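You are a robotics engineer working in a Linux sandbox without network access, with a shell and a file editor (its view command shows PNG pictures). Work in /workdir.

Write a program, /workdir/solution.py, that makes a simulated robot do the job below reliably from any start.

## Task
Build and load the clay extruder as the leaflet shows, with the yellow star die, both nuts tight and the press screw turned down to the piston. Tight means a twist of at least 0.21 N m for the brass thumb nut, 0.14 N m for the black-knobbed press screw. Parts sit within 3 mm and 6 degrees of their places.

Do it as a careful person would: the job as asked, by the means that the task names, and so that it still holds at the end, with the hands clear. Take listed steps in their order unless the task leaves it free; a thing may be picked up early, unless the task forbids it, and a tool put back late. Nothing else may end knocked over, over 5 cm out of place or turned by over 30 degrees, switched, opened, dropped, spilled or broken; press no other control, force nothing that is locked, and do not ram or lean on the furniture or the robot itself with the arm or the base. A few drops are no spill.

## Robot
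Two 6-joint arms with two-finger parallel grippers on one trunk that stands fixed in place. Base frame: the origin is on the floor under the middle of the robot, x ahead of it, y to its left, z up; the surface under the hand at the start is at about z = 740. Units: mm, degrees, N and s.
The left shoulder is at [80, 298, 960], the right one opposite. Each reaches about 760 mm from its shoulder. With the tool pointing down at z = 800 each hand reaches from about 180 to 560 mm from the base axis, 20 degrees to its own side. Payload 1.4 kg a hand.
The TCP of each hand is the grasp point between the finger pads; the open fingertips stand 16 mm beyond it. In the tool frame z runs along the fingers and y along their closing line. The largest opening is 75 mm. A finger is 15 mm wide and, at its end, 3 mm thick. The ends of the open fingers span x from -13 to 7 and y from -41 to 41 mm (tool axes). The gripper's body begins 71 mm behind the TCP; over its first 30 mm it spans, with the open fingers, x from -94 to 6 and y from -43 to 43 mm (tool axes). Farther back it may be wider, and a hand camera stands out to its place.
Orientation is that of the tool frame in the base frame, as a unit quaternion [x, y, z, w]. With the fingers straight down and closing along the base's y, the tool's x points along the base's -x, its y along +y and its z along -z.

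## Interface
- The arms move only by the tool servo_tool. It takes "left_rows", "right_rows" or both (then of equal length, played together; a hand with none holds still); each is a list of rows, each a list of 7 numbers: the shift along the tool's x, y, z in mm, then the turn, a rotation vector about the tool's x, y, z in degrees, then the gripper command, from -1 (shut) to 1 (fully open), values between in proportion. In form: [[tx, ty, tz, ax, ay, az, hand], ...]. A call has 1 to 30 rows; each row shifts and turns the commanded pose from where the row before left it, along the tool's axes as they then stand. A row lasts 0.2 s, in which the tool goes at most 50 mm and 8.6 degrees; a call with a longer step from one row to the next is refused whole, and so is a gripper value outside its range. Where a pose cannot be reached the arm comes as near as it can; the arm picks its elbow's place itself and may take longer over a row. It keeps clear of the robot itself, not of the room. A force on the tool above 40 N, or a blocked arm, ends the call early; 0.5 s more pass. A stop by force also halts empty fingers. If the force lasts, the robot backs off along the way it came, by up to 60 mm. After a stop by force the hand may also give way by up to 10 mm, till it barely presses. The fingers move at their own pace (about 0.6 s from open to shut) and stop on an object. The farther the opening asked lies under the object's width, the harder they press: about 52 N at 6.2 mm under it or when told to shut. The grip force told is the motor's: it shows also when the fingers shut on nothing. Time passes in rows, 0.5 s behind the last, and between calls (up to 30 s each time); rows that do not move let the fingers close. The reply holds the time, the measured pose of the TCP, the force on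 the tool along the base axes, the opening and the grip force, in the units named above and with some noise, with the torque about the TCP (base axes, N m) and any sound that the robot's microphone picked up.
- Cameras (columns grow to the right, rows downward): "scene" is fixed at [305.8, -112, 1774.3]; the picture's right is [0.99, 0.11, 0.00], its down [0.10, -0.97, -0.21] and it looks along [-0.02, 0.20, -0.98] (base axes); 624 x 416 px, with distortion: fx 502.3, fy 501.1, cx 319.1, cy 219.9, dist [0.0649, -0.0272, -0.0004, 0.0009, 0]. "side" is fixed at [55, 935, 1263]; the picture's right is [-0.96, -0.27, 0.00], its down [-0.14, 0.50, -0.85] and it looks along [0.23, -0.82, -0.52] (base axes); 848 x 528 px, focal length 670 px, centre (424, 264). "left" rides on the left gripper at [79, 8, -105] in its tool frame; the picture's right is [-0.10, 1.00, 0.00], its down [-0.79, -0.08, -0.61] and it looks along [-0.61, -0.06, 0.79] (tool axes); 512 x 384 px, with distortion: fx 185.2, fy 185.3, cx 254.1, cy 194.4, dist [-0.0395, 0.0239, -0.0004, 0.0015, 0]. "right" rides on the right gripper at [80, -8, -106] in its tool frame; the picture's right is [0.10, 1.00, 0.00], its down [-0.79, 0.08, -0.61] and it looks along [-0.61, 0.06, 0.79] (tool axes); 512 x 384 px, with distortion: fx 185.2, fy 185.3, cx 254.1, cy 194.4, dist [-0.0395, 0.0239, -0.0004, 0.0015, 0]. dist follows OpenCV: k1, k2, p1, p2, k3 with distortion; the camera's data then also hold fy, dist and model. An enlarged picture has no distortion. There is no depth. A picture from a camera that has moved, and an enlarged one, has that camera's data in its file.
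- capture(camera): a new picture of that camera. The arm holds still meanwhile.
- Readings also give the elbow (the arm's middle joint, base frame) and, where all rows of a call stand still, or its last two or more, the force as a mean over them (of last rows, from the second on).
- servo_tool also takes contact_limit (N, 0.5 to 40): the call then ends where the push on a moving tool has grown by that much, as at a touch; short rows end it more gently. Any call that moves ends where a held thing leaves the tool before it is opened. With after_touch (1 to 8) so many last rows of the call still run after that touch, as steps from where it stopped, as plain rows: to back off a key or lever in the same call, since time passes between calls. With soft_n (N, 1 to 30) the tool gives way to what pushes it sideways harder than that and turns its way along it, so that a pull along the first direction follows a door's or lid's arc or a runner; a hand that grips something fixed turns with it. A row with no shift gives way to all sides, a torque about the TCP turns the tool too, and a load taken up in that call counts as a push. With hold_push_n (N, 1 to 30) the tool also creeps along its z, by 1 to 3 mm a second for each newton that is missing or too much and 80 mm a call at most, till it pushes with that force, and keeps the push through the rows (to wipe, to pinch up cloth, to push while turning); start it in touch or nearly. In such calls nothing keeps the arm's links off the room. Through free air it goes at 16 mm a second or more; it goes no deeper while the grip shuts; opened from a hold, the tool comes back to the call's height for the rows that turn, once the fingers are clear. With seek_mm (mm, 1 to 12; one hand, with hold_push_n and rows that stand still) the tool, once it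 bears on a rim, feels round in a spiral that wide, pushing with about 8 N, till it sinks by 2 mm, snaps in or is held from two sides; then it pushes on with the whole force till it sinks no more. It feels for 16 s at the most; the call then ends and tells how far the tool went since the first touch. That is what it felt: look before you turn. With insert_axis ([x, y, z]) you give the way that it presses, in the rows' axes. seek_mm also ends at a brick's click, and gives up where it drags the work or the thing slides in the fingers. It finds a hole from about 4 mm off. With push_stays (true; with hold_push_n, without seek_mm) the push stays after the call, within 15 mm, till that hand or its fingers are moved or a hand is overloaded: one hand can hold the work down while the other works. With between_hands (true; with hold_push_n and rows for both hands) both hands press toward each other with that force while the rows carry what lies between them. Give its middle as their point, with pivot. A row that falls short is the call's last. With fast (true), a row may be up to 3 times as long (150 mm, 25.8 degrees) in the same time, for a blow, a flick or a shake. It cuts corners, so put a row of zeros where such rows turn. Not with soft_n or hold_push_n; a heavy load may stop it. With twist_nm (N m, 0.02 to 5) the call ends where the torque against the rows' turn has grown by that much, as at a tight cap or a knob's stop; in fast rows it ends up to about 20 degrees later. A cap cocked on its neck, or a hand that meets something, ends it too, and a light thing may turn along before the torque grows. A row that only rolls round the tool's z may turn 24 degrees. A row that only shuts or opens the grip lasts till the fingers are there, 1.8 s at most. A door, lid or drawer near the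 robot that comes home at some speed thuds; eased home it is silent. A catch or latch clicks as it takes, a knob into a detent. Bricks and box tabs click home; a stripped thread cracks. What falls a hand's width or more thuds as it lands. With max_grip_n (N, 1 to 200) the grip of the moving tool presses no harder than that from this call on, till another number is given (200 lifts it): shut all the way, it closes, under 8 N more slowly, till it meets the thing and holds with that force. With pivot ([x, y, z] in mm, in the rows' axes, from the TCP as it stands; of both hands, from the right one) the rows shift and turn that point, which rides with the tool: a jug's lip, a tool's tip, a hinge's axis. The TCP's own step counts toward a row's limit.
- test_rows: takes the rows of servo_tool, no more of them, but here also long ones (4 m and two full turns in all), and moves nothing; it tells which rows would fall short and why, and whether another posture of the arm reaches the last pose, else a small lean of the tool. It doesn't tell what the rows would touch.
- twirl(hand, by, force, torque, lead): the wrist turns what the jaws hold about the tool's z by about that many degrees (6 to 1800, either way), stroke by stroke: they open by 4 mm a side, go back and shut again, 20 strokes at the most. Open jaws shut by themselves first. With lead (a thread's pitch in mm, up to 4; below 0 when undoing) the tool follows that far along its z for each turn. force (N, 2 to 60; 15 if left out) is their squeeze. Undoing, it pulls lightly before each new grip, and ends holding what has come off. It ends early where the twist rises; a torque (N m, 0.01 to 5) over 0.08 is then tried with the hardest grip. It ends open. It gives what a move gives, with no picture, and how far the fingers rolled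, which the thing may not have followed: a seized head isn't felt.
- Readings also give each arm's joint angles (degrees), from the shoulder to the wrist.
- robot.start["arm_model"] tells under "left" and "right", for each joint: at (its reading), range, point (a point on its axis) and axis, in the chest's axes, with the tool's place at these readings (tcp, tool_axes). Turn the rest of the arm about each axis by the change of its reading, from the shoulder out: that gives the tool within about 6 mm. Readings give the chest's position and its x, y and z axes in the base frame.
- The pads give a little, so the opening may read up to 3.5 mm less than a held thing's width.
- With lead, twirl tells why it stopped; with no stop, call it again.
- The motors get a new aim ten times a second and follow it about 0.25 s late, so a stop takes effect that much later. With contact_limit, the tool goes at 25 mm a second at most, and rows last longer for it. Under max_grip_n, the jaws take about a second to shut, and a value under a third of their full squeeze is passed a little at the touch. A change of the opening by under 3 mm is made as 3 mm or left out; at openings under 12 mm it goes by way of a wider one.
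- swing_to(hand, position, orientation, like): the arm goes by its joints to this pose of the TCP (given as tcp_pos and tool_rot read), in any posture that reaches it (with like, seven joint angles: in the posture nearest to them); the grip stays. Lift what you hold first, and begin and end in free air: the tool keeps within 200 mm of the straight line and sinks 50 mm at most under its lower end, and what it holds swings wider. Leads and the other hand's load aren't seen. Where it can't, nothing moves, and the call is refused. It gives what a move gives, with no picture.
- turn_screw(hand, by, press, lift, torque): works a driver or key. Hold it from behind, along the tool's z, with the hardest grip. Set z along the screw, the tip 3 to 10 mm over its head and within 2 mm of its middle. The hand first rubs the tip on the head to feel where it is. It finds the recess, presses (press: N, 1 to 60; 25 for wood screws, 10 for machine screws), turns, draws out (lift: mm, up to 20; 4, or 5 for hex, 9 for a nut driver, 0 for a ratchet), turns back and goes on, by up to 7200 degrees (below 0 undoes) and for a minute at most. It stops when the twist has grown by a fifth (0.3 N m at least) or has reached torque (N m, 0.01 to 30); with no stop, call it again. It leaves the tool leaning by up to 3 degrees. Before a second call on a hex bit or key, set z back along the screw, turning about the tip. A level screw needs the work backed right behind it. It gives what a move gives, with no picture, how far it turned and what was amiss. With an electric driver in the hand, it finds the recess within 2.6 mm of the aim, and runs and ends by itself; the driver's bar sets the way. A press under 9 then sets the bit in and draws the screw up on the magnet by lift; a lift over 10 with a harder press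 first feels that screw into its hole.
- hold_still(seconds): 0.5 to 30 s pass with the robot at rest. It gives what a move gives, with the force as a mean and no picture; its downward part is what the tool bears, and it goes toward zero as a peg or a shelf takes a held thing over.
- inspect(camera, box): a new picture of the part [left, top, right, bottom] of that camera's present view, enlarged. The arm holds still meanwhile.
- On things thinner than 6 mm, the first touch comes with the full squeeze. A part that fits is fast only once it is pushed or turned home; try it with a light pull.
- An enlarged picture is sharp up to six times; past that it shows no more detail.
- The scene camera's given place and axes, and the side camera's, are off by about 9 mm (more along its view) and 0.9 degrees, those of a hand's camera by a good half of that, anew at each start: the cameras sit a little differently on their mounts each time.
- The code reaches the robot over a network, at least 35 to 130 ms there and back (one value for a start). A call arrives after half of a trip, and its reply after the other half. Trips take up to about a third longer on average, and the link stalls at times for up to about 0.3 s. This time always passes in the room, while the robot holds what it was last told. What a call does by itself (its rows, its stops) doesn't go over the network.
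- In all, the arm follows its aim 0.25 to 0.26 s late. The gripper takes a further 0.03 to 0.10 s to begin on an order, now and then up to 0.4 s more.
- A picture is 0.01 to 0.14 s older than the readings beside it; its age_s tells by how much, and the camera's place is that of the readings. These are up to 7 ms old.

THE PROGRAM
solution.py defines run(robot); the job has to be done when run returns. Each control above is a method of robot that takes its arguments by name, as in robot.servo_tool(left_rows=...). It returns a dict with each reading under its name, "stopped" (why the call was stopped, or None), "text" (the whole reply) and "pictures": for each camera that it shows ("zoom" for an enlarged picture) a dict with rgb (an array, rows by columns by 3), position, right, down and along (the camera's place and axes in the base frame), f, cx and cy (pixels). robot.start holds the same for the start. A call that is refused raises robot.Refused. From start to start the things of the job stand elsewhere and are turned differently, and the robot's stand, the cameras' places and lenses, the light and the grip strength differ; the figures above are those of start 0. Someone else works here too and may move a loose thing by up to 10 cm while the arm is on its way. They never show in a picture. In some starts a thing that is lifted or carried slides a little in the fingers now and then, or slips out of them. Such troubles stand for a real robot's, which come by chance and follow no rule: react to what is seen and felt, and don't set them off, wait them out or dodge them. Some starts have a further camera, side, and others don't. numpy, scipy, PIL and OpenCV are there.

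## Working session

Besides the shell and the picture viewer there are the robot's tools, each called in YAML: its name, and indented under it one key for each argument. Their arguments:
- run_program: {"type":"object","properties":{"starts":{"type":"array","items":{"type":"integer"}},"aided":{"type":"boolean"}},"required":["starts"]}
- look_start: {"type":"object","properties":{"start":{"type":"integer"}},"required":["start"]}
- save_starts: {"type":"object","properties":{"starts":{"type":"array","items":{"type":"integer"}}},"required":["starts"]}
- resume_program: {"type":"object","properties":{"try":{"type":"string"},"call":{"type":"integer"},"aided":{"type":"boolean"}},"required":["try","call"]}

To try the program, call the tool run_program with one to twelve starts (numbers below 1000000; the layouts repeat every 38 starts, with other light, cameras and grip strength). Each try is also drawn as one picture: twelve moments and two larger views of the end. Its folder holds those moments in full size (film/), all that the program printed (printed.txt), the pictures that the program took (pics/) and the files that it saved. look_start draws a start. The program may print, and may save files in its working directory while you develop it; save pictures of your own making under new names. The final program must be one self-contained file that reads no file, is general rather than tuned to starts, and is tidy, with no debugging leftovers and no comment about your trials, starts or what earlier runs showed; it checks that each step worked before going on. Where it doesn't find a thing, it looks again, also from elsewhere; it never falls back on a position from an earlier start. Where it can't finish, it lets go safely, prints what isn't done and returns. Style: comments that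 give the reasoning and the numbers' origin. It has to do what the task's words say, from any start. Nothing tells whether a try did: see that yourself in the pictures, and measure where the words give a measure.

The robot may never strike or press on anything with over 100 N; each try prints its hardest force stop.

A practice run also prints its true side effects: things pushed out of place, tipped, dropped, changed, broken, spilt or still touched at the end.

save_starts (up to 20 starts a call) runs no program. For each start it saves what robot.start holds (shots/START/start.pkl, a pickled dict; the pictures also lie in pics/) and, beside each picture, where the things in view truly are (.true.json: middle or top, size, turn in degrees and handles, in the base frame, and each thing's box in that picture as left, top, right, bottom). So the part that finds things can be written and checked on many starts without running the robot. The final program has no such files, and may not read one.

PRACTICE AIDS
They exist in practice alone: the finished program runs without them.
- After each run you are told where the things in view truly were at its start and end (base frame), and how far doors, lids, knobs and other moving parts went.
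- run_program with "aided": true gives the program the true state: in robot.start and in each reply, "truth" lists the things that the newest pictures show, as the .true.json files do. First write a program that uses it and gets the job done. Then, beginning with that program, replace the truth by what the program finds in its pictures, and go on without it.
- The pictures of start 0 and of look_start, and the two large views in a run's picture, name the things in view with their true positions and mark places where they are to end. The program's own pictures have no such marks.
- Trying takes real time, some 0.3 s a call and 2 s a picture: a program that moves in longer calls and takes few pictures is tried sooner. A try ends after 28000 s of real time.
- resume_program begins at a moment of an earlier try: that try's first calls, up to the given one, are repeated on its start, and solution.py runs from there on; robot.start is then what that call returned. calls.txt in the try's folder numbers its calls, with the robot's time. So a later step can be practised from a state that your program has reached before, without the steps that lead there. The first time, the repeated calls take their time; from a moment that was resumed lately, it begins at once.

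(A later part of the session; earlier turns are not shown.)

```bash
cd /workdir && sed -n 264,556p src/80_job.py; cat src/90_run.py; cat dev/t_common.py dev/t_run.py
```

```text
                    yield place

    def slide(self, arm, T, stride=25):
        """Takes the tool straight up or down to T, in strides that each correct the one before.
        A way up ends with the arm's reach. Returns by how much the tool stays below its goal."""
        start = arm.tool
        while T[2, 3] > start[2, 3] and room(arm.rough_joints(T)) < 3:
            T = shift(z=-3) @ T
        n = int(np.ceil(norm((T - start)[:3, 3]) / stride))
        for k in range(1, n + 1):
            arm.go(arm.joints(shift(z=(start[2, 3] - T[2, 3]) * (1 - k / n)) @ T), pace=12)
        return T[2, 3] - arm.tool[2, 3]

    def lift(self, arm, rise):
        """Takes the hand straight up. A short first stride tells if it is caught, before it drags anything."""
        start = arm.tool
        for height in (12, rise) if rise > 14 else (12,):
            if all(self.slide(arm, shift(z=height) @ start) > 8 for _ in range(2)):
                arm.relax()
                raise Stuck(f"the {arm.name} hand is caught")

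    def look_at(self, arm, thing, margin=12):
        return arm.look([GROUND, *self.things()], thing.surround(margin))

    def measure(self, arm, part):
        """Measures a loose part with the hand's camera."""
        kind, sight, head = part.kind, self.look_at(arm, part, 22), apply(part.place, part.kind.head)
        sight.hiders.remove(part)
        if part.perched:
            found = sight.find(kind.shape, part.place, spread(3, 3, 1.5, 3, 3, 3), wide=True)
        else:
            found = locate(sight, kind, head, kind.lies_like(part.place), self.stand, on_top=False, tries=600)
        say('  measure', kind.name, found.score, found.count, apply(found.pose, kind.head) - head, lean(found.pose))
        # A poor fit may only be due to the light, if the part has been found there again.
        enough = (.25 if kind.round else .45) * (.6 if self.doubts(part.middle) else 1)
        if found.score < enough + .25:
            askew = rummage([sight], kind, grid(head - 18, head + 19, 3), Relief(self.things(part)))[0]
            say('  askew', askew.score, askew.count, apply(askew.pose, kind.head) - head, lean(askew.pose))
            if askew.score > max(found.score + .06, enough + .15) and evidence(askew) > evidence(found):
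                found = askew
        if found.score < enough:
            self.doubted.append(part.middle)
            self.loose.remove(part)
            raise Setback(f"the {kind.name} is not where it was")
        part.place = found.pose

    def pick(self, part, leg):
        """Takes the part and lifts it, unless a close look shows that the grip must be planned anew."""
        arm, kind, grip = leg.arm, part.kind, part.kind.grips[leg.grip]
        width, lift, play = kind.widths[leg.grip], self.lift_for(kind, part.place), self.play(part.place)
        self.only(arm)
        arm.opening = min(75, width + (play if self.over_stand(part.place) else 24))
        self.travel(arm, arm.joints(shift(z=lift) @ leg.start))
        if self.over_stand(part.place):
            self.slide(arm, shift(z=HOVER) @ leg.start)
        self.measure(arm, part)
        tools = kind.alike(part.place) @ grip
        tool = tools[norm((tools - leg.start)[:, :3, :3].reshape(-1, 9)).argmin()]
        change, q, things = untwist(inv(leg.start) @ tool), arm.rough_joints(tool), self.things(part)
        if norm(change[:3]) > 15 or norm(change[3:]) > 12 or room(q) < 1 or gap(arm, q, things, width + play) < 0:
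            self.back_off(arm)
            return False
        opening = arm.opening = max((min(75, width + extra) for extra in (18, 14, 10, 7, play)),
                                    key=lambda w: min(gap(arm, q, things, w), (w - width) / 2))
        self.slide(arm, shift(z=HOVER - 15) @ tool)
        arm.settle(shift(z=HOVER - 15) @ tool, (2.5, min(2, (opening - width) / 4), 5))
        self.slide(arm, shift(z=1) @ tool, 15)
        arm.settle(tool, (2.5, 2, 1.3))
        off = untwist(inv(arm.tool) @ tool)
        arm.grip(0, max_grip_n=kind.squeeze)
        say('  gripped', width, arm.width, off)
        if not arm.grips(width):
            arm.grip(opening)
            raise Setback(f"the fingers missed the {kind.name}")
        self.loose.remove(part)
        # The flat pads have centred the part between them and turned it square.
        arm.held, part.place = part, twist(off * (1, 0, 1, 0, 1, 0)) @ inv(grip)
        self.leg, self.gripped = leg._replace(start=tool), part.place
        self.lift(arm, lift)
        return True

    def check_hand(self, arm, sure=False):
        """Measures how the part sits in the fingers, since it may have slid or dropped."""
        part, tool = arm.held, arm.tool
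        if not arm.grips(part.kind.widths[self.leg.grip]):
            raise Setback(f"the {part.kind.name} slipped out of the fingers")
        seen = Thing(part.shape, tool @ part.place)
        sight = arm.look([*self.things(), seen], seen.surround(10))
        sight.doubt = spread(.1, .03)
        pads = inv(self.gripped) @ shift(*PADS)
        snug = carried(spread(.4, 1, .4, .7, 1.5, .8), pads) + spread(.01, .01, .01, .01, .01, part.kind.spin)
        # A round part may roll a little between the pads as they close, but it keeps its height.
        along = np.cross(pads[:3, 1], (0, 0, 1))
        snug[:3, :3] += np.outer(along, along) * (1.5 if part.kind.round else .5) ** 2
        slid = snug + carried(spread(4, .1, 4, .1, 8, .1), pads)
        still, moved = (sight.find(part.shape, tool @ self.gripped, cov, seen, wide=True) for cov in (snug, slid))
        say('  hand', arm.width, still.score, moved.score, untwist(inv(tool) @ (moved if moved.score > still.score + .04 else still).pose @ inv(self.gripped)), 'foot', (inv(tool) @ (moved if moved.score > still.score + .04 else still).pose - part.place)[:3, 3])
        if moved.score < still.score + .04:
            part.place = inv(tool) @ still.pose
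        elif sure:
            part.place = self.gripped = inv(tool) @ moved.pose
        else:       # edges behind the part may have misled; they look different from higher up
            self.slide(arm, shift(z=15) @ tool)
            self.check_hand(arm, sure=True)

    def let_go(self, arm):
        """Opens only as far as there is room: between the rods, fingers would wedge and lift the stand."""
        arm.relax()
        widths = [min(75, arm.width + 1.5 + extra) for extra in (12, 9, 6, 4.5, 3)]
        arm.grip(next((w for w in widths if gap(arm, arm.q, self.things(), w) > 2), widths[-1]))
        arm.held = None

    def leave(self, arm):
        """Lets the held part go where it is, on the stand."""
        part, place = arm.held, arm.tool @ arm.held.place
        self.let_go(arm)
        part.place, part.perched = place, True
        self.loose.append(part)

    def set_down(self, arm, tool):
        """Lays the held part down where it would lie if it sat in the planned grip at this tool pose."""
        part = arm.held
        place = tool @ inv(part.kind.grips[self.leg.grip])
        lift = self.lift_for(part.kind, place)
        self.travel(arm, arm.joints(shift(z=lift) @ tool))
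        self.check_hand(arm)
        tool = self.aim(arm, tool, place)
        self.slide(arm, shift(z=4) @ tool)
        arm.bear(tool, (0, 0, -1), part.middle, 4)
        self.let_go(arm)
        part.place, part.perched = place, part.perched and self.over_stand(place)
        self.loose.append(part)
        self.slide(arm, shift(z=lift) @ tool)

    def next_leg(self, part, step, aside=False):
        """The part to move next, its leg, and whether that ends at the seat; or None.
        If loose parts bar every way, the nearest of those is moved aside first."""
        if way := self.route(part, step, self.things(part), aside):
            return part, *way
        if self.route(part, step, [thing for thing in self.things() if thing not in self.loose], aside):
            around = Thing(Shape(Cylinder(130, 0, 80)), shift(*part.middle[:2]))
            for other in sorted(self.loose, key=lambda other: norm(other.middle - part.middle))[1:4]:
                if way := self.route(other, LAST_STEP[other.kind], self.things(other), True, [around]):
                    return other, *way

    def take(self, part, leg, direct):
        """Makes one leg with the part. Tells whether it is now held in a grip that serves at its seat."""
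        say('ROUTE', part.kind.name, leg.arm.name, leg.cost, part.kind.widths[leg.grip], untwist(part.kind.grips[leg.grip] @ DOWN), leg.end[:3, 3], direct)
        self.leg, self.aimed_at = leg, leg.start
        if not self.pick(part, leg):
            return False
        self.aimed_at = leg.end
        if not direct:
            self.set_down(leg.arm, leg.end)
        return direct

    def grip_cost(self, kind, place, things, limit):
        """The cost of the easiest grip on a part at that place, or the limit."""
        legs = [best_leg(site, site, limit) for site in self.resting_sites(kind, place, things)]
        return min([leg.cost for leg in legs if leg], default=limit)

    def shoves(self, part):
        """The free level shifts of a part, best first: to where a grip is easy, or else toward open space."""
        things, skin, rated = self.things(part), apply(shift(z=3) @ part.place, part.shape.skin), []
        for yaw in range(0, 360, 30):
            for length in range(10, 91, 10):
                move = length * Rz(yaw)[:3, 0]
                if clearance(np.c_[skin + move, np.zeros(len(skin))], things) < 0:
                    break
                if length % 30 == 0:
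                    place = settled(part.kind, shift(*move) @ part.place, self.stand)
                    x, y, _ = apply(place, part.kind.centre)
                    worth = min(np.hypot(x, y), 180) / 10 - abs(x + 100) / 20
                    rated.append((worth - self.grip_cost(part.kind, place, things, 40), move))
        return best(rated, 20)

    def plan_push(self, part):
        """The arm and the poses of the shut fingers that push a part through its middle, or None."""
        skin, centre = apply(part.place, part.shape.skin), apply(part.place, part.kind.centre)
        low, lift = skin[:, 2].min(), self.lift_for(part.kind, part.place)
        for move in self.shoves(part):
            way, plans = move / norm(move), []
            rear = centre + way * ((skin - centre) @ way).min()
            for arm, z in product(self.arms, (low + 7, min(centre[2] + 3, low + 18))):
                spots = np.linspace(rear - 14 * way, rear + move - 5 * way, int(norm(move) / 15) + 2)
                sites = [Site(arm, Poke, shift(*spot[:2], z), lift * (n in (0, len(spots) - 1)),
                              self.things(part if n else None), play=0) for n, spot in enumerate(spots)]
                if push := best_push(sites):
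                    plans.append((-push[0], (arm, push[1])))
            if plans:
                say('PUSH', part.kind.name, centre, move, max(p[0] for p in plans))
                return best(plans, 1)[0]

    def push(self, part):
        """Pushes a part that no grip reaches a little way off, and finds it again."""
        if not (plan := self.plan_push(part)):
            self.loose.remove(part)     # perhaps it was seen wrongly
            raise Setback(f"no hand gets at the {part.kind.name}")
        (arm, tools), lift = plan, self.lift_for(part.kind, part.place)
        self.only(arm)
        arm.grip(0, max_grip_n=15)
        self.travel(arm, arm.joints(shift(z=lift) @ tools[0]))
        self.loose.remove(part)
        arm.failures.append(tools[0])
        self.slide(arm, shift(z=20) @ tools[0])
        arm.settle(shift(z=20) @ tools[0], (2, 2, 3))
        self.slide(arm, tools[0], 10)
        for tool in (*tools[1:], tools[-2]):
            arm.go(arm.joints(tool), pace=5)
        self.lift(arm, lift)
        self.survey(part.kind)

    def hemmed_in(self, part):
        """Whether the stack will have grown in the way of every easy grip when the part is due."""
        things = [*self.fixtures, *self.clutter, self.stand, *self.stack_before(LAST_STEP[part.kind])]
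        return norm((part.middle - self.stand.middle)[:2]) < 220 and self.grip_cost(part.kind, part.place, things, 14) == 14

    def clear_ahead(self, step):
        """Moves the parts of later steps away from the stand while they can still be reached."""
        for part in [part for part in self.loose if part.kind is not step.kind]:
            while self.cleared.count(part.kind) < 4 and self.hemmed_in(part):
                self.cleared.append(part.kind)
                if way := self.next_leg(part, LAST_STEP[part.kind], aside=True):
                    self.take(*way)

    def fetch(self, step):
        """Gets a part into a grip that serves at its seat, laying it down on the way if need be."""
        self.clear_ahead(step)
        for _ in range(7):
            parts = [part for part in self.loose if part.kind is step.kind]
            if not parts:
                raise Setback(f"the {step.kind.name} is not to be seen")
            part = min(parts, key=lambda part: norm(part.place[:3, 3] - step.spot[:3, 3]))
            if not (way := self.next_leg(part, step)):
                self.push(part)
            elif self.take(*way):
                return
        raise Setback(f"the {step.kind.name} does not come into a good grip")

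    def move_stand(self, place):
        for part in self.built[1:]:
            part.place = place @ inv(self.stand.place) @ part.place
        self.stand.place = place

    def find_stand(self, arm, region, elsewhere=True):
        """Measures the stand, if possible from where the hand is, and returns the pictures with one of the region.

        From some sides little of the stand shows, so the parts that fit its rods closely are
        first fitted along with it.
        """
        held = [Thing(arm.held.shape, arm.tool @ arm.held.place)] if arm.held else []
        sight = arm.look([*self.things(), *held], None, region)
        rigid = [self.stand, *(part for part in self.built[1:] if part.kind in (HOLDER, SPACER, YOKE))]
        rough = Sight(sight.views, sight.camera, sight.doubt, [h for h in sight.hiders if h not in rigid])
        found = rough.find(Group(*rigid), self.stand.place, spread(1, 1, .2, .05, .05, .5))
        if found.score < .55:
            pushed = rough.find(Group(*rigid), self.stand.place, spread(6, 6, .2, .05, .05, 4), wide=True)
            found = pushed if pushed.score > found.score + .08 else found
        say('  stand', found.score, found.count, untwist(found.pose))
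        if found.score < .4 or found.count < 60:
            back = arm.q
            if not (elsewhere and self.view_from(arm, (-150, 0, 330), STAND.corners)):
                raise Setback("the stand is not where it was")
            sight = self.find_stand(arm, region, elsewhere=False)
            self.travel(arm, back)
            return sight
        sight.doubt = carried(found.cov, inv(sight.camera) @ found.pose)
        self.move_stand(found.pose)
        if len(rigid) > 1:
            self.move_stand(sight.find(STAND, found.pose, spread(.5, .5, .1, .02, .02, .3), self.stand).pose)
        return sight

    def find_seat(self, arm, step):
        """Where the held part has to go."""
        near = Thing(Shape(Box(35, 75, step.entry - 20, step.entry)), self.stand.place)
        sight = self.find_stand(arm, near.surround(0))
        seat = self.stand.place @ step.spot
        for part in self.built[1:]:
            if part.kind is step.into:
                found = sight.find(part.shape, part.place, spread(.7, .7, .15, .1, .1, .4), part)
                seat[:3, 3] += seat[:3, :2] @ (inv(seat) @ found.pose)[:2, 3]
        say('  seat', untwist(self.stand.place), 'off', (inv(self.stand.place @ step.spot) @ seat)[:2, 3])
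        return seat

    def aim(self, arm, planned, place):
        """The tool pose near the planned one that brings the held part to the place."""
        part = arm.held
        would = inv(place) @ planned @ part.place
        alike = 360 / len(part.kind.turns)
        yaw = heading(would) if part.kind.round else round(heading(would) / alike) * alike
        return place @ Rz(yaw) @ inv(part.place)

    def feel_in(self, arm, mouth, depth, reach=2.5):


def run(robot):
    job, done = Job(robot), 0
    try:
        job.prepare()
        while done < len(STEPS) and job.carry_out(done + 1, STEPS[done]):
            done += 1
    except Setback as trouble:
        print(f"Could not begin: {trouble}.")
    job.finish()
    if done < len(STEPS):
        print("Not done:", ", ".join(step.kind.name for step in STEPS[done:]))
# ======================================================= dev helpers
SEEN = set()
import re, pickle, time, os, sys, json, traceback
cv2.setNumThreads(1)
np.set_printoptions(precision=2, suppress=True, linewidth=200)
class Counted:
    def __init__(s, robot, n=0): s.r = robot; s.start = robot.start; s.n = n; s.t = 0; s.last = robot.start; s.Refused = robot.Refused; s.truth = robot.start.get('truth')
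    def __getattr__(s, k):
        f = getattr(s.r, k)
        def g(**a):
            out = f(**a); s.n += 1; s.t = out.get('time_s', s.t); s.last = out; s.truth = out.get('truth', s.truth)
            if 'sound' in out['text'].lower() or 'hear' in out['text'].lower(): say('SOUND', [l for l in out['text'].split('\n') if 'sound' in l.lower() or 'hear' in l.lower()])
            for l in out['text'].split('\n'):
                key = re.sub(r'[-\d., ]+', '', l)
                if key not in SEEN and s.n > 20 and ':' not in l[:22] or re.search('short|reach|limit|posture', l): say('   TEXT', l[:200])
                SEEN.add(key)
            return out
        return g
ROB = [None]; T0 = time.time()
LOG = open('log.txt', 'w') if os.path.basename(os.getcwd())[:1].isdigit() else sys.stdout
def say(*a):
    r = ROB[0]
    print(f'[{r.n} {r.t:.0f}s {time.time() - T0:.0f}r]' if r else '', *[round(float(x), 2) if isinstance(x, float) else x for x in a], file=LOG, flush=True)
NFIT = [0]
_find = Sight.find
def overlay(sight, shape, T, but, text, guess=None):
    ims = []
    for v in sight.views:
        im = v.rgb[..., ::-1].copy()
        for X, col in ((guess, (255, 0, 255)), (T, (0, 255, 0))):
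            if X is None: continue
            C = inv(sight.camera) @ X
            for u in v.project(apply(C, sight.visible(shape, C, but)[::1 if X is T else 3, :3])):
                if abs(u).max() < 5000: cv2.circle(im, tuple(np.round(u * 8).astype(int)), 7, col, -1, cv2.LINE_AA, 3)
        ims.append(im)
    im = np.hstack(ims[-2:]); cv2.putText(im, text, (4, 18), 0, .6, (0, 255, 255), 2)
    return im
SAVEFITS = [True]
def find_dbg(self, shape, guess, cov, but=None, wide=False):
    f = _find(self, shape, guess, cov, but, wide)
    if ROB[0] and SAVEFITS[0]:
        os.makedirs('fits', exist_ok=True); NFIT[0] += 1
        name = 'bench' if shape is BENCH else 'stand' if shape is STAND else next((k.name.split()[-1] for k in globals().values() if isinstance(k, Kind) and k.shape is shape), 'other')
        cv2.imwrite(f'fits/{ROB[0].n:04d}_{NFIT[0]}_{name}.jpg', overlay(self, shape, f.pose, but, f'{ROB[0].n} {name} {f.score:.2f} n{f.count}', guess))
        if name not in ('bench',): pickle.dump(dict(n=ROB[0].n, nv=len(self.views), camera=self.camera, doubt=self.doubt, guess=guess, cov=cov, hid=[(h.shape.solids and [(type(s).__name__, vars(s)) for s in h.shape.solids], h.place) for h in self.hiders if h is not but], fit=tuple(f), name=name, views=[(cv2.imencode('.png', v.rgb)[1], v.f, v.centre) for v in self.views[-1:]]), open(f'fits/{ROB[0].n:04d}_{NFIT[0]}_{name}.pkl', 'wb'))
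    return f
Sight.find = find_dbg
_learn = Calibration.learn
def learn_dbg(self, q, trail, camera, information):
    if ROB[0]: say('  cam miss', untwist(inv(self.camera(q, trail)[0] @ inv(self.mount)) @ camera @ inv(self.mount)))
    _learn(self, q, trail, camera, information)
Calibration.learn = learn_dbg
class Pk(pickle.Pickler):
    def persistent_id(s, o):
        if isinstance(o, Counted): return 'robot'
        if isinstance(o, (Kind, Shape, Thing)):
            for k, v in globals().items():
                if v is o: return k
                if isinstance(v, (Kind, Thing)) and v.shape is o: return k + '.shape'
        if isinstance(o, type) and globals().get(o.__name__) is o: return o.__name__
class Upk(pickle.Unpickler):
    def persistent_load(s, k): return ROB[0] if k == 'robot' else eval(k)
def checkpoint(job, tag):
    with open(f'ck_{ROB[0].n}.pkl', 'wb') as f: Pk(f).dump((job, ROB[0].n, ROB[0].start))
    say('CHECKPOINT', tag)
def restore(robot):
    """resume: dev/resume.txt names the checkpoint file"""
    ROB[0] = Counted(robot)
    if robot.start.get('time_s', 1) == 0: return None
    job, n, start = Upk(open(open('/workdir/dev/resume.txt').read().strip(), 'rb')).load()
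    ROB[0].n = n; ROB[0].start = start
    return job

def dump(L):
    """saves the sights of a seek, with the truth, for offline tests"""
    job = L['self']; ss = [dict(views=[(cv2.imencode('.png', v.rgb)[1], v.f, v.centre) for v in s.views], camera=s.camera, doubt=s.doubt, hiders=s.hiders) for s in L['sights']]
    with open(f'seek_{ROB[0].n}.pkl', 'wb') as f: Pk(f).dump((dict(job=job, sights=ss, spots=L['spots'], kind=L['kind'], fits=[tuple(f) for f in L['fits']], truth=ROB[0].truth), ROB[0].n, None))
    return ''
NAMES = {'tile': TILE, 'holder': HOLDER, 'star': DIE, 'barrel': BARREL, 'slug': SLUG, 'piston': PISTON, 'spacer': SPACER, 'yoke': YOKE, 'nut': NUT, 'screw': SCREW}
_Survey = Survey.__init__
def sv_init(self, views, camera, stand):
    if ROB[0]: pickle.dump(dict(views=[(cv2.imencode('.png', v.rgb)[1], v.f, v.centre) for v in views], camera=camera, stand=stand.place), open(f'sv_{ROB[0].n}.pkl', 'wb'))
    _Survey(self, views, camera, stand)
Survey.__init__ = sv_init
_locate = locate
def locate(sight, kind, spot, lies, stand, on_top=True, **k):
    if on_top:
        keep, SAVEFITS[0] = SAVEFITS[0], False
        try: return _locate(sight, kind, spot, lies, stand, on_top, **k)
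        finally: SAVEFITS[0] = keep
    return _locate(sight, kind, spot, lies, stand, on_top, **k)
_carry = Job.carry_out
LAST = 12
def carry(self, number, step):
    if number <= getattr(self, 'done', 0): return True
    if number > LAST: return False
    ok = _carry(self, number, step)
    if ok: self.done = number; checkpoint(self, step.kind.name)
    return ok
Job.carry_out = carry
_run = run
def run(robot):
    job = restore(robot); robot = ROB[0]
    if job is not None:
        Job.__new__ = lambda cls, *a: job; Job.__init__ = lambda s, r: None; Job.prepare = lambda s: None
    try: _run(robot)
    except Exception: say(traceback.format_exc()); print('CRASH')
    say('END')
```

```bash
cd /workdir && cat src/40_arm.py src/45_hand.py
```

```text
# ------------------------------------------------------------------- the arms

# The links' lengths and the joints' ranges are those of robot.start["arm_model"].
SHOULDERS = {"left": shift(60, 300, 960), "right": shift(60, -300, 960)}
UPPER, FORE, WRIST, HAND = 264, (245, 0, 60), 74, (-44, 0, -166.3)
LOWEST = np.array([-140, -88, -66, -178, -88, -118.])   # the elbow is straight at -76
HIGHEST = np.array([140, 118, 85, -2, 88, 118.])
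DOWN = Ry(180)
PADS = (0, 0, 10)       # the middle of the finger pads, in the tool's frame


def links(q):
    """The frames of the six joints and of the tool, from the shoulder's frame."""
    frames = [Rz(q[0])]
    for step in (shift(20) @ Ry(q[1]), shift(z=UPPER) @ Ry(q[2]), shift(*FORE) @ Ry(q[3]),
                 shift(z=-WRIST) @ Rx(q[4]), Rz(q[5]), shift(*HAND) @ DOWN):
        frames.append(frames[-1] @ step)
    return np.array(frames)


def joint_axes(frames):
    return frames[np.arange(6), :3, [2, 1, 1, 1, 0, 2]]


def jacobian_at(frames, T):
    """The twist of T, in its own axes, for a degree of each joint."""
    axes = joint_axes(frames)
    sweep = np.radians(np.cross(axes, T[:3, 3] - frames[:6, :3, 3]))
    return np.c_[sweep @ T[:3, :3], axes @ T[:3, :3]].T


def joints_for(T):
    """The joint angles for a tool pose or a stack of them; not a number beyond reach."""
    axes = T[..., :3, :3] @ DOWN[:3, :3]
    wrist = T[..., :3, 3] - axes @ HAND
    swing = np.arctan2(wrist[..., 1], wrist[..., 0])
    c, s = np.cos(swing)[..., None], np.sin(swing)[..., None]
    out, side = c * axes[..., 0, :] + s * axes[..., 1, :], c * axes[..., 1, :] - s * axes[..., 0, :]
    pitch = np.arctan2(out[..., 2], axes[..., 2, 2])
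    x = norm(wrist[..., :2]) - 20 + WRIST * np.sin(pitch)
    z = wrist[..., 2] + WRIST * np.cos(pitch)
    fore = norm(FORE)
    cosine = (x * x + z * z - UPPER ** 2 - fore ** 2) / (2 * UPPER * fore)
    bend = np.arccos(np.where(abs(cosine) < 1, cosine, np.nan))
    shoulder = np.arctan2(x, z) - np.arctan2(fore * np.sin(bend), UPPER + fore * cosine)
    elbow = bend - np.arctan2(FORE[0], FORE[2])
    return np.degrees(np.stack([swing, shoulder, elbow, pitch - shoulder - elbow,
                                -np.arcsin(np.clip(side[..., 2], -1, 1)),
                                np.arctan2(side[..., 0], side[..., 1])], -1))


def room(q):
    """How far the joints are from the nearest end of their ranges; negative beyond reach."""
    return np.nan_to_num(np.minimum(q - LOWEST, HIGHEST - q).min(-1), nan=-99)


def weight_torques(frames):
    """The torques (N m) of the links' weight, from rough masses (kg) of an arm of this size."""
    at, axes = frames[:, :3, 3], joint_axes(frames)
    masses = np.array([1.3, 1, .45, .4, .35, .6])
    places = np.array([(at[1] + at[2]) / 2, (at[2] + at[3]) / 2, at[3], at[4],
                       *apply(frames[6], [(-44, 0, -130), (-35, 0, -75)])])
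    borne = np.array([2, 3, 3, 4, 5, 6]) > np.arange(6)[:, None]
    moments = (borne * masses) @ places - (borne @ masses)[:, None] * at[:6]
    return (np.cross(moments, [0, 0, -9.81e-3]) * axes).sum(1)


class Calibration:
    """Where an arm truly is for given readings.

    Five groups of six numbers explain the difference to about 0.3 mm: the joints'
    zero errors, their sag per N m of weight, their flex per degree that they trail
    the command, and twists of the shoulder and of the camera on its mount.
    """
    USUAL = np.r_[np.zeros(6), 0, .04, 0, .3, .7, 0, .35, .06, .04, .06, .22, .15, np.zeros(12)]
    SIGMA = np.r_[np.full(6, 2.5), .01, .03, .03, .25, .4, .1, .12, .05, .05, .08, .1, .1,
                  15, 15, 15, 1.2, 1.2, 1.2, 6, 6, 8, .6, .6, .6]
    REST = spread(.35, .08)     # what the model leaves unexplained at the camera

    def __init__(self, shoulder, mount):
        self.given_shoulder, self.given_mount = shoulder, mount
        self.values, self.cov = self.USUAL.copy(), np.diag(self.SIGMA ** 2)
        self.records = []
        self.update()

    def update(self):
        self.zero, self.sag, self.flex, at_shoulder, at_mount = self.values.reshape(5, 6)
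        self.shoulder = self.given_shoulder @ twist(at_shoulder)
        self.mount = self.given_mount @ twist(at_mount)

    def error(self, q, trail):
        return self.zero + self.sag * weight_torques(links(q)) + self.flex * trail

    def frames(self, q, trail):
        return self.shoulder @ links(q + self.error(q, trail))

    def camera(self, q, trail):
        """The camera's pose, and its twist for a unit of each value."""
        frames = self.frames(q, trail)
        camera = frames[6] @ self.mount
        joints = jacobian_at(frames, camera)
        return camera, np.hstack([joints, joints * weight_torques(links(q)), joints * trail,
                                  adjoint(inv(camera) @ self.shoulder), np.eye(6)])

    def learn(self, q, trail, camera, information):
        """Adds a measured camera pose and solves again, distrusting those that disagree."""
        information = information @ np.linalg.inv(np.eye(6) + self.REST @ information)
        self.records.append((q, trail, camera, information))
        for attempt in range(3):
            total = np.diag(self.SIGMA ** -2.)
            pull = total @ (self.USUAL - self.values)
            for q, trail, camera, information in self.records:
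                model, slopes = self.camera(q, trail)
                miss = untwist(inv(model) @ camera)
                weight = 1 / (1 + (miss @ information @ miss) / 30) if attempt else 1
                total += weight * slopes.T @ information @ slopes
                pull += weight * slopes.T @ information @ miss
            self.cov = np.linalg.inv(total)
            self.values = self.values + self.cov @ pull
            self.update()


class Arm:
    """One arm, steered by its joint readings so that the true tool gets where it should."""

    # How far (degrees) friction leaves each joint behind its command, as measured in free air.
    FRICTION = np.array([.2, .65, .45, .5, .45, .45])
    STIFFNESS = np.array([80, 80, 80, 10, 10, 10])      # N m a radian, measured under a known weight

    def __init__(self, robot, name):
        self.robot, self.name = robot, name
        self.read(robot.start)
        self.command, self.opening, self.held = self.q.copy(), 75., None
        read_tool = SHOULDERS[name] @ links(self.q)[6]
        mount = inv(read_tool) @ camera_place(robot.start["pictures"][name])
        self.model = Calibration(SHOULDERS[name], mount)
        self.lag = np.array([-self.FRICTION, self.FRICTION])    # after a move down, and up
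        self.failures = []      # tool poses at which something went wrong

    def read(self, reply):
        """Blends the joint and tool readings, which are rounded in different ways."""
        self.reply = {key[len(self.name) + 1:]: v for key, v in reply.items() if key.startswith(self.name)}
        j, side = self.reply["joint angles"], 1 if self.name == "left" else -1
        q = np.array([-side * j[0], j[1], j[3] - 90, j[4] - 90, side * (j[5] - 90), side * j[6]])
        frames = SHOULDERS[self.name] @ links(q)
        tool = pose(Rotation.from_quat(self.reply["tool_rot"]).as_matrix(), self.reply["tcp_pos"])
        noise = np.repeat([.1, .06], 3)
        slopes = jacobian_at(frames, frames[6]) / noise[:, None]
        miss = untwist(inv(frames[6]) @ tool) / noise
        self.q = q + np.linalg.solve(slopes.T @ slopes + np.eye(6) / .04 ** 2, slopes.T @ miss)

    @property
    def width(self):
        return self.reply["grip_width"]

    def grips(self, width):
        """Whether the shut fingers hold something that wide. The pads give by up to
        3.5 mm, and a fingertip may bear on the hub of a nut or knob."""
        return -3.5 < self.width - width < 5

    @property
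    def trail(self):
        return self.q - self.command

    @property
    def tool(self):
        return self.model.frames(self.q, self.trail)[6]

    def rough_joints(self, T):
        return joints_for(inv(self.model.shoulder) @ T) - self.model.zero

    def joints(self, T):
        """The readings at which the true tool is at T."""
        q = self.rough_joints(T)
        if room(q) < -3:
            raise Setback("a pose is out of reach")
        return q + self.model.zero - self.model.error(q, self.trail)

    def send(self, commands, **options):
        """Plays one row for each set of joint commands."""
        grip = float(np.clip(self.opening / 37.5 - 1, -1, 1))
        for first in range(0, len(commands), 30):
            batch = commands[first:first + 30]
            tools = [links(q)[6] for q in (self.command, *batch)]
            rows = [[*map(float, untwist(inv(a) @ b)), grip] for a, b in zip(tools, tools[1:])]
            try:
                reply = self.robot.servo_tool(**{self.name + "_rows": rows}, **options)
            except self.robot.Refused as refusal:
                raise Setback(f"a move was refused: {refusal}") from None
            self.read(reply)
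            self.command = np.array(batch[-1])
            if reply["stopped"]:
                self.command = self.q.copy()
                raise Setback(f"the {self.name} arm was stopped: {reply['stopped']}")

    def bend(self, q, force, at):
        """How far the command must lead for a force at a point given in the tool's frame."""
        frames = self.model.shoulder @ links(q)
        slopes = jacobian_at(frames, pose(at=apply(frames[6], at)))[:3]
        return np.degrees(np.degrees(slopes.T @ force) / 1000 / self.STIFFNESS)

    def droop(self, q):
        """The part of the held thing's sag that is left uncorrected, as a turn about its middle.

        The robot takes itself for blocked when its command turns 6 degrees ahead of the
        tool, as it would while a stretched arm takes up the yoke. Friction uses up 2 of them.
        """
        if not self.held:
            return np.zeros(6)
        frames = self.model.shoulder @ links(q)
        slopes = jacobian_at(frames, frames[6] @ shift(*self.held.middle))
        tilt = slopes[3:] @ self.bend(q, (0, 0, self.held.kind.weight), self.held.middle)
        excess = tilt * max(0, 1 - 3.8 / (norm(tilt) + 1e-9))
        return np.linalg.solve(slopes.T @ slopes + .1 * np.eye(6), slopes[3:].T @ excess)

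    def lead(self, q, step):
        """The command that ends a step of the joints at q, against friction and the load.

        Every move comes with a tremor of some tenths of a degree. A joint that is to
        stay is commanded to the middle of its friction band, where that can't shift it.
        """
        share = np.clip(step / .3, -1, 1) * np.where(abs(step) > 1, 1, .85)
        command = q + self.lag.mean(0) + share * (self.lag[1] - self.lag[0]) / 2
        if self.held:
            command += self.bend(q, (0, 0, self.held.kind.weight), self.held.middle) - self.droop(q)
        return command

    def follow(self, waypoints, pace=35, push=0, **options):
        """Goes through the waypoints (readings) at a pace in mm a row, eased in and out."""
        steps = np.diff([self.q, *waypoints], axis=0)
        path = [self.command] + [self.lead(q, step) + self.bend(q, (0, 0, -push), PADS)
                                 for q, step in zip(waypoints, steps)]
        fine = np.vstack([np.linspace(a, b, int(abs(b - a).max() / 2) + 1, endpoint=False)
                          for a, b in zip(path, path[1:])] + [path[-1]])
        tools = [links(q)[6] for q in fine]
        moves = np.array([untwist(inv(a) @ b) for a, b in zip(tools, tools[1:])])
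        effort = np.maximum(norm(moves[:, :3]) / pace, norm(moves[:, 3:]) / np.clip(pace / 2, 3, 7))
        done = np.r_[0, np.cumsum(effort + 1e-9)]
        n = int(np.ceil(done[-1] + min(2, 2 * done[-1])))
        speed = np.minimum(np.minimum(np.arange(n), np.arange(n)[::-1]) + 1, 3)
        at = np.cumsum(speed) / speed.sum() * done[-1]
        self.send(np.transpose([np.interp(at, done, column) for column in fine.T]), **options)

    def go(self, goal, pace=35):
        """One move through free air, from which the joints' present friction is learnt."""
        step = goal - self.q
        self.follow([goal], pace)
        if norm((links(goal) - links(self.q))[6, :3, 3]) > 16:
            say('   BLOCKED goal', goal, 'q', self.q, 'command', self.command, 'lag', self.lag.ravel())
            raise Setback(f"something is in the {self.name} hand's way")
        short = np.clip(goal - self.droop(goal) - self.q, -1, 1)
        far = abs(step) > 1
        self.lag += short * np.where(far, np.where([step < 0, step > 0], .55, .15), .25)
        band = np.clip((self.lag[1] - self.lag[0]) / 2, .4 * self.FRICTION, 2 * self.FRICTION)
        self.lag = np.clip(self.lag.mean(0), -2, 2) + [-band, band]

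    def axes_at(self, T):
        """Level axes at T, with x along the arm's reach, in which direction it is least exact."""
        way = (T - self.model.shoulder)[:2, 3]
        return shift(*T[:3, 3]) @ Rz(np.degrees(np.arctan2(way[1], way[0])))

    def settle(self, T, within, point=np.eye(4), tries=6):
        """Corrects until the point (a pose in the tool's frame) is where T puts it: within
        so much along the reach, across it and in height, and turned by less than a degree."""
        scale = 1 / np.r_[within, 1.5, 1.5, 1]
        for attempt in range(tries + 1):
            here = self.axes_at(self.tool @ point)
            miss = untwist(inv(here) @ T @ inv(self.tool) @ here) * scale
            if norm(miss) < 1 or attempt == tries:
                break
            goal = self.joints(T)
            if norm(miss / scale) < 6:
                slopes = jacobian_at(self.model.frames(self.q, self.trail), here)
                goal = self.q + fewest_steps(slopes * scale[:, None], miss)
            self.go(goal, pace=12)
        say('    settled', attempt, miss / scale)
        return norm(miss) < 1

    def bear(self, T, force, at, rows=3):
        """Moves in touch with something: to T, pushing with the force at a point of the tool's frame."""
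        goal = self.joints(T)
        command = self.lead(goal, goal - self.q) + self.bend(goal, force, at)
        self.send(np.linspace(self.command, command, rows + 1)[1:])

    def twist_on(self, point, step):
        """The clockwise torque (N m) that the hand puts on an upright axis through the point.

        The joints are springs, so their lag tells it more finely than the force reading.
        """
        slopes = jacobian_at(self.model.frames(self.q, self.trail), pose(at=point))
        slopes[:3] = np.degrees(slopes[:3]) / 1000
        lag = np.radians(self.lead(self.q, step) - self.command)
        compliance = slopes.T / self.STIFFNESS[:, None] / np.radians(.3)
        prior = np.diag(np.array([3, 3, 3, .08, .08, 2]) ** -2.)
        return np.linalg.solve(compliance.T @ compliance + prior, compliance.T @ lag / np.radians(.3))

    def relax(self):
        """Takes away what push is left, so that the hand stays put when it lets go."""
        self.send(np.linspace(self.command, self.q + self.lag.mean(0), 3)[1:])

    def grip(self, opening, **options):
        self.opening = opening
        self.send([self.command], **options)

    def look(self, hiders, *regions):
        """Pictures of the regions: each some points, or None for the whole view."""
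        camera, slopes = self.model.camera(self.q, self.trail)
        doubt = 3 * (slopes @ self.model.cov @ slopes.T + self.model.REST)
        views = [zoom(self.robot, self.name, r if r is None else apply(inv(camera), r)) for r in regions]
        return Sight(views, camera, doubt, [*hiders, Thing(finger_shape(round(self.width)), self.tool)])


def fewest_steps(slopes, miss):
    """Joint steps that remove most of a miss. Each joint that moves stops a little
    off (the sigmas below, in degrees), so only those worth that risk take part."""
    risk = norm(slopes.T * np.array([.08, .2, .25, .2, .12, .15])[:, None]) ** 2
    best, least = np.zeros(6), np.inf
    for subset in range(1, 64):
        used = np.array([subset >> j & 1 for j in range(6)], bool)
        A = slopes[:, used]
        step = np.linalg.solve(A.T @ A + np.diag(risk[used]), A.T @ miss)
        cost = norm(miss - A @ step) ** 2 + risk[used] @ (1 + step ** 2)
        if cost < least and abs(step).min() > .06:
            best, least = np.zeros(6), cost
            best[used] = step
    return best


class Setback(Exception):
    """A step did not go as planned; the job looks again and tries anew."""



class Stuck(Setback):
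    """The hand or its load does not come free."""

# ------------------------------------------------------------ the hand's bulk

# A finger is a wedge, measured in pictures (tool axes): at each z, its back edge's x and its thickness.
FINGER_Z = (-67, -60, -52, -48, -38, -20, 1, 15.7)
FINGER_BACK = (-97, -97, -97, -80, -60, -40, -20, -6.5)
FINGER_THICK = (25, 25, 22, 21, 17.5, 11, 7, 3)
FINGER_FRONT = 6.3


@lru_cache
def finger_shape(width):
    """Both fingers as stacks of boxes, a little too large, for what they hide."""
    boxes = []
    for z0, z1 in ((-60, -40), (-40, -20), (-20, -2), (-2, 8), (8, 17.5)):
        back, thick = np.interp(z0, FINGER_Z, FINGER_BACK) - 1, np.interp(z0, FINGER_Z, FINGER_THICK) + 2
        front = FINGER_FRONT + 1.5
        boxes += [Box((front - back) / 2, thick / 2, z0, z1, (front + back) / 2, y * (width + thick - 2) / 2)
                  for y in (-1, 1)]
    return Shape(*boxes)


def ball_grid(xs, ys, zs, radius):
    points = np.array(np.meshgrid(xs, ys, zs)).reshape(3, -1).T
    return np.c_[points, np.full(len(points), radius)]


@lru_cache
def hand_balls(width):
    """The hand as balls (x, y, z, radius) in the tool's frame; the fingers' are mere points."""
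    balls = []
    for z in np.linspace(FINGER_Z[0], FINGER_Z[-1], 21):
        back, thick = np.interp(z, FINGER_Z, FINGER_BACK), np.interp(z, FINGER_Z, FINGER_THICK)
        xs = np.linspace(back, FINGER_FRONT, int((FINGER_FRONT - back) / 6) + 2)
        for side in (-1, 1):
            balls.append(ball_grid(xs, side * (width / 2 + thick), z, 0))
            balls.append(ball_grid(xs[[0, -1]], side * (width / 2 + thick * np.array([0, .33, .67])), z, 0))
            balls.append(ball_grid(xs[1:-1:2], side * width / 2, z, 0))
    balls += [ball_grid(np.linspace(-87, 1, 10), np.linspace(-35, 35, 8), (-68, -78), 8),   # body
              ball_grid(-44, 0, np.linspace(-95, -185, 7), 31),                             # motor
              ball_grid(-80, (-12, 12), (-90, -105), 14),                                   # its plug
              ball_grid(np.linspace(-10, 75, 10), (-4, 4), -121, 8),                        # stalk
              ball_grid(88, (-8, 8), -116, 28)]                                             # camera
    return np.vstack(balls)


def arm_balls(frames, width):
    """The hand, the wrist's motors and the forearm as balls, for the arm's true frames."""
    hand = hand_balls(round(width))
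    wrist = [apply(frames[4], (68, 0, 0)), *np.linspace(frames[2, :3, 3], frames[3, :3, 3], 5),
             frames[4, :3, 3]]
    return np.vstack([np.c_[apply(frames[6], hand[:, :3]), hand[:, 3]], np.c_[wrist, np.full(7, 45)]])


def clearance(balls, things, enough=30):
    """The least gap between the balls and the things, counted up to enough."""
    points, radii = balls[:, :3], balls[:, 3]
    least = enough
    for thing in things:
        corners = apply(thing.place, thing.shape.corners)
        outside = np.maximum(corners.min(0) - points, points - corners.max(0))
        near = np.maximum(np.maximum(outside[:, 0], outside[:, 1]), outside[:, 2]) - radii < least
        if near.any():
            least = min(least, (thing.distance(points[near]) - radii[near]).min())
    return least
```

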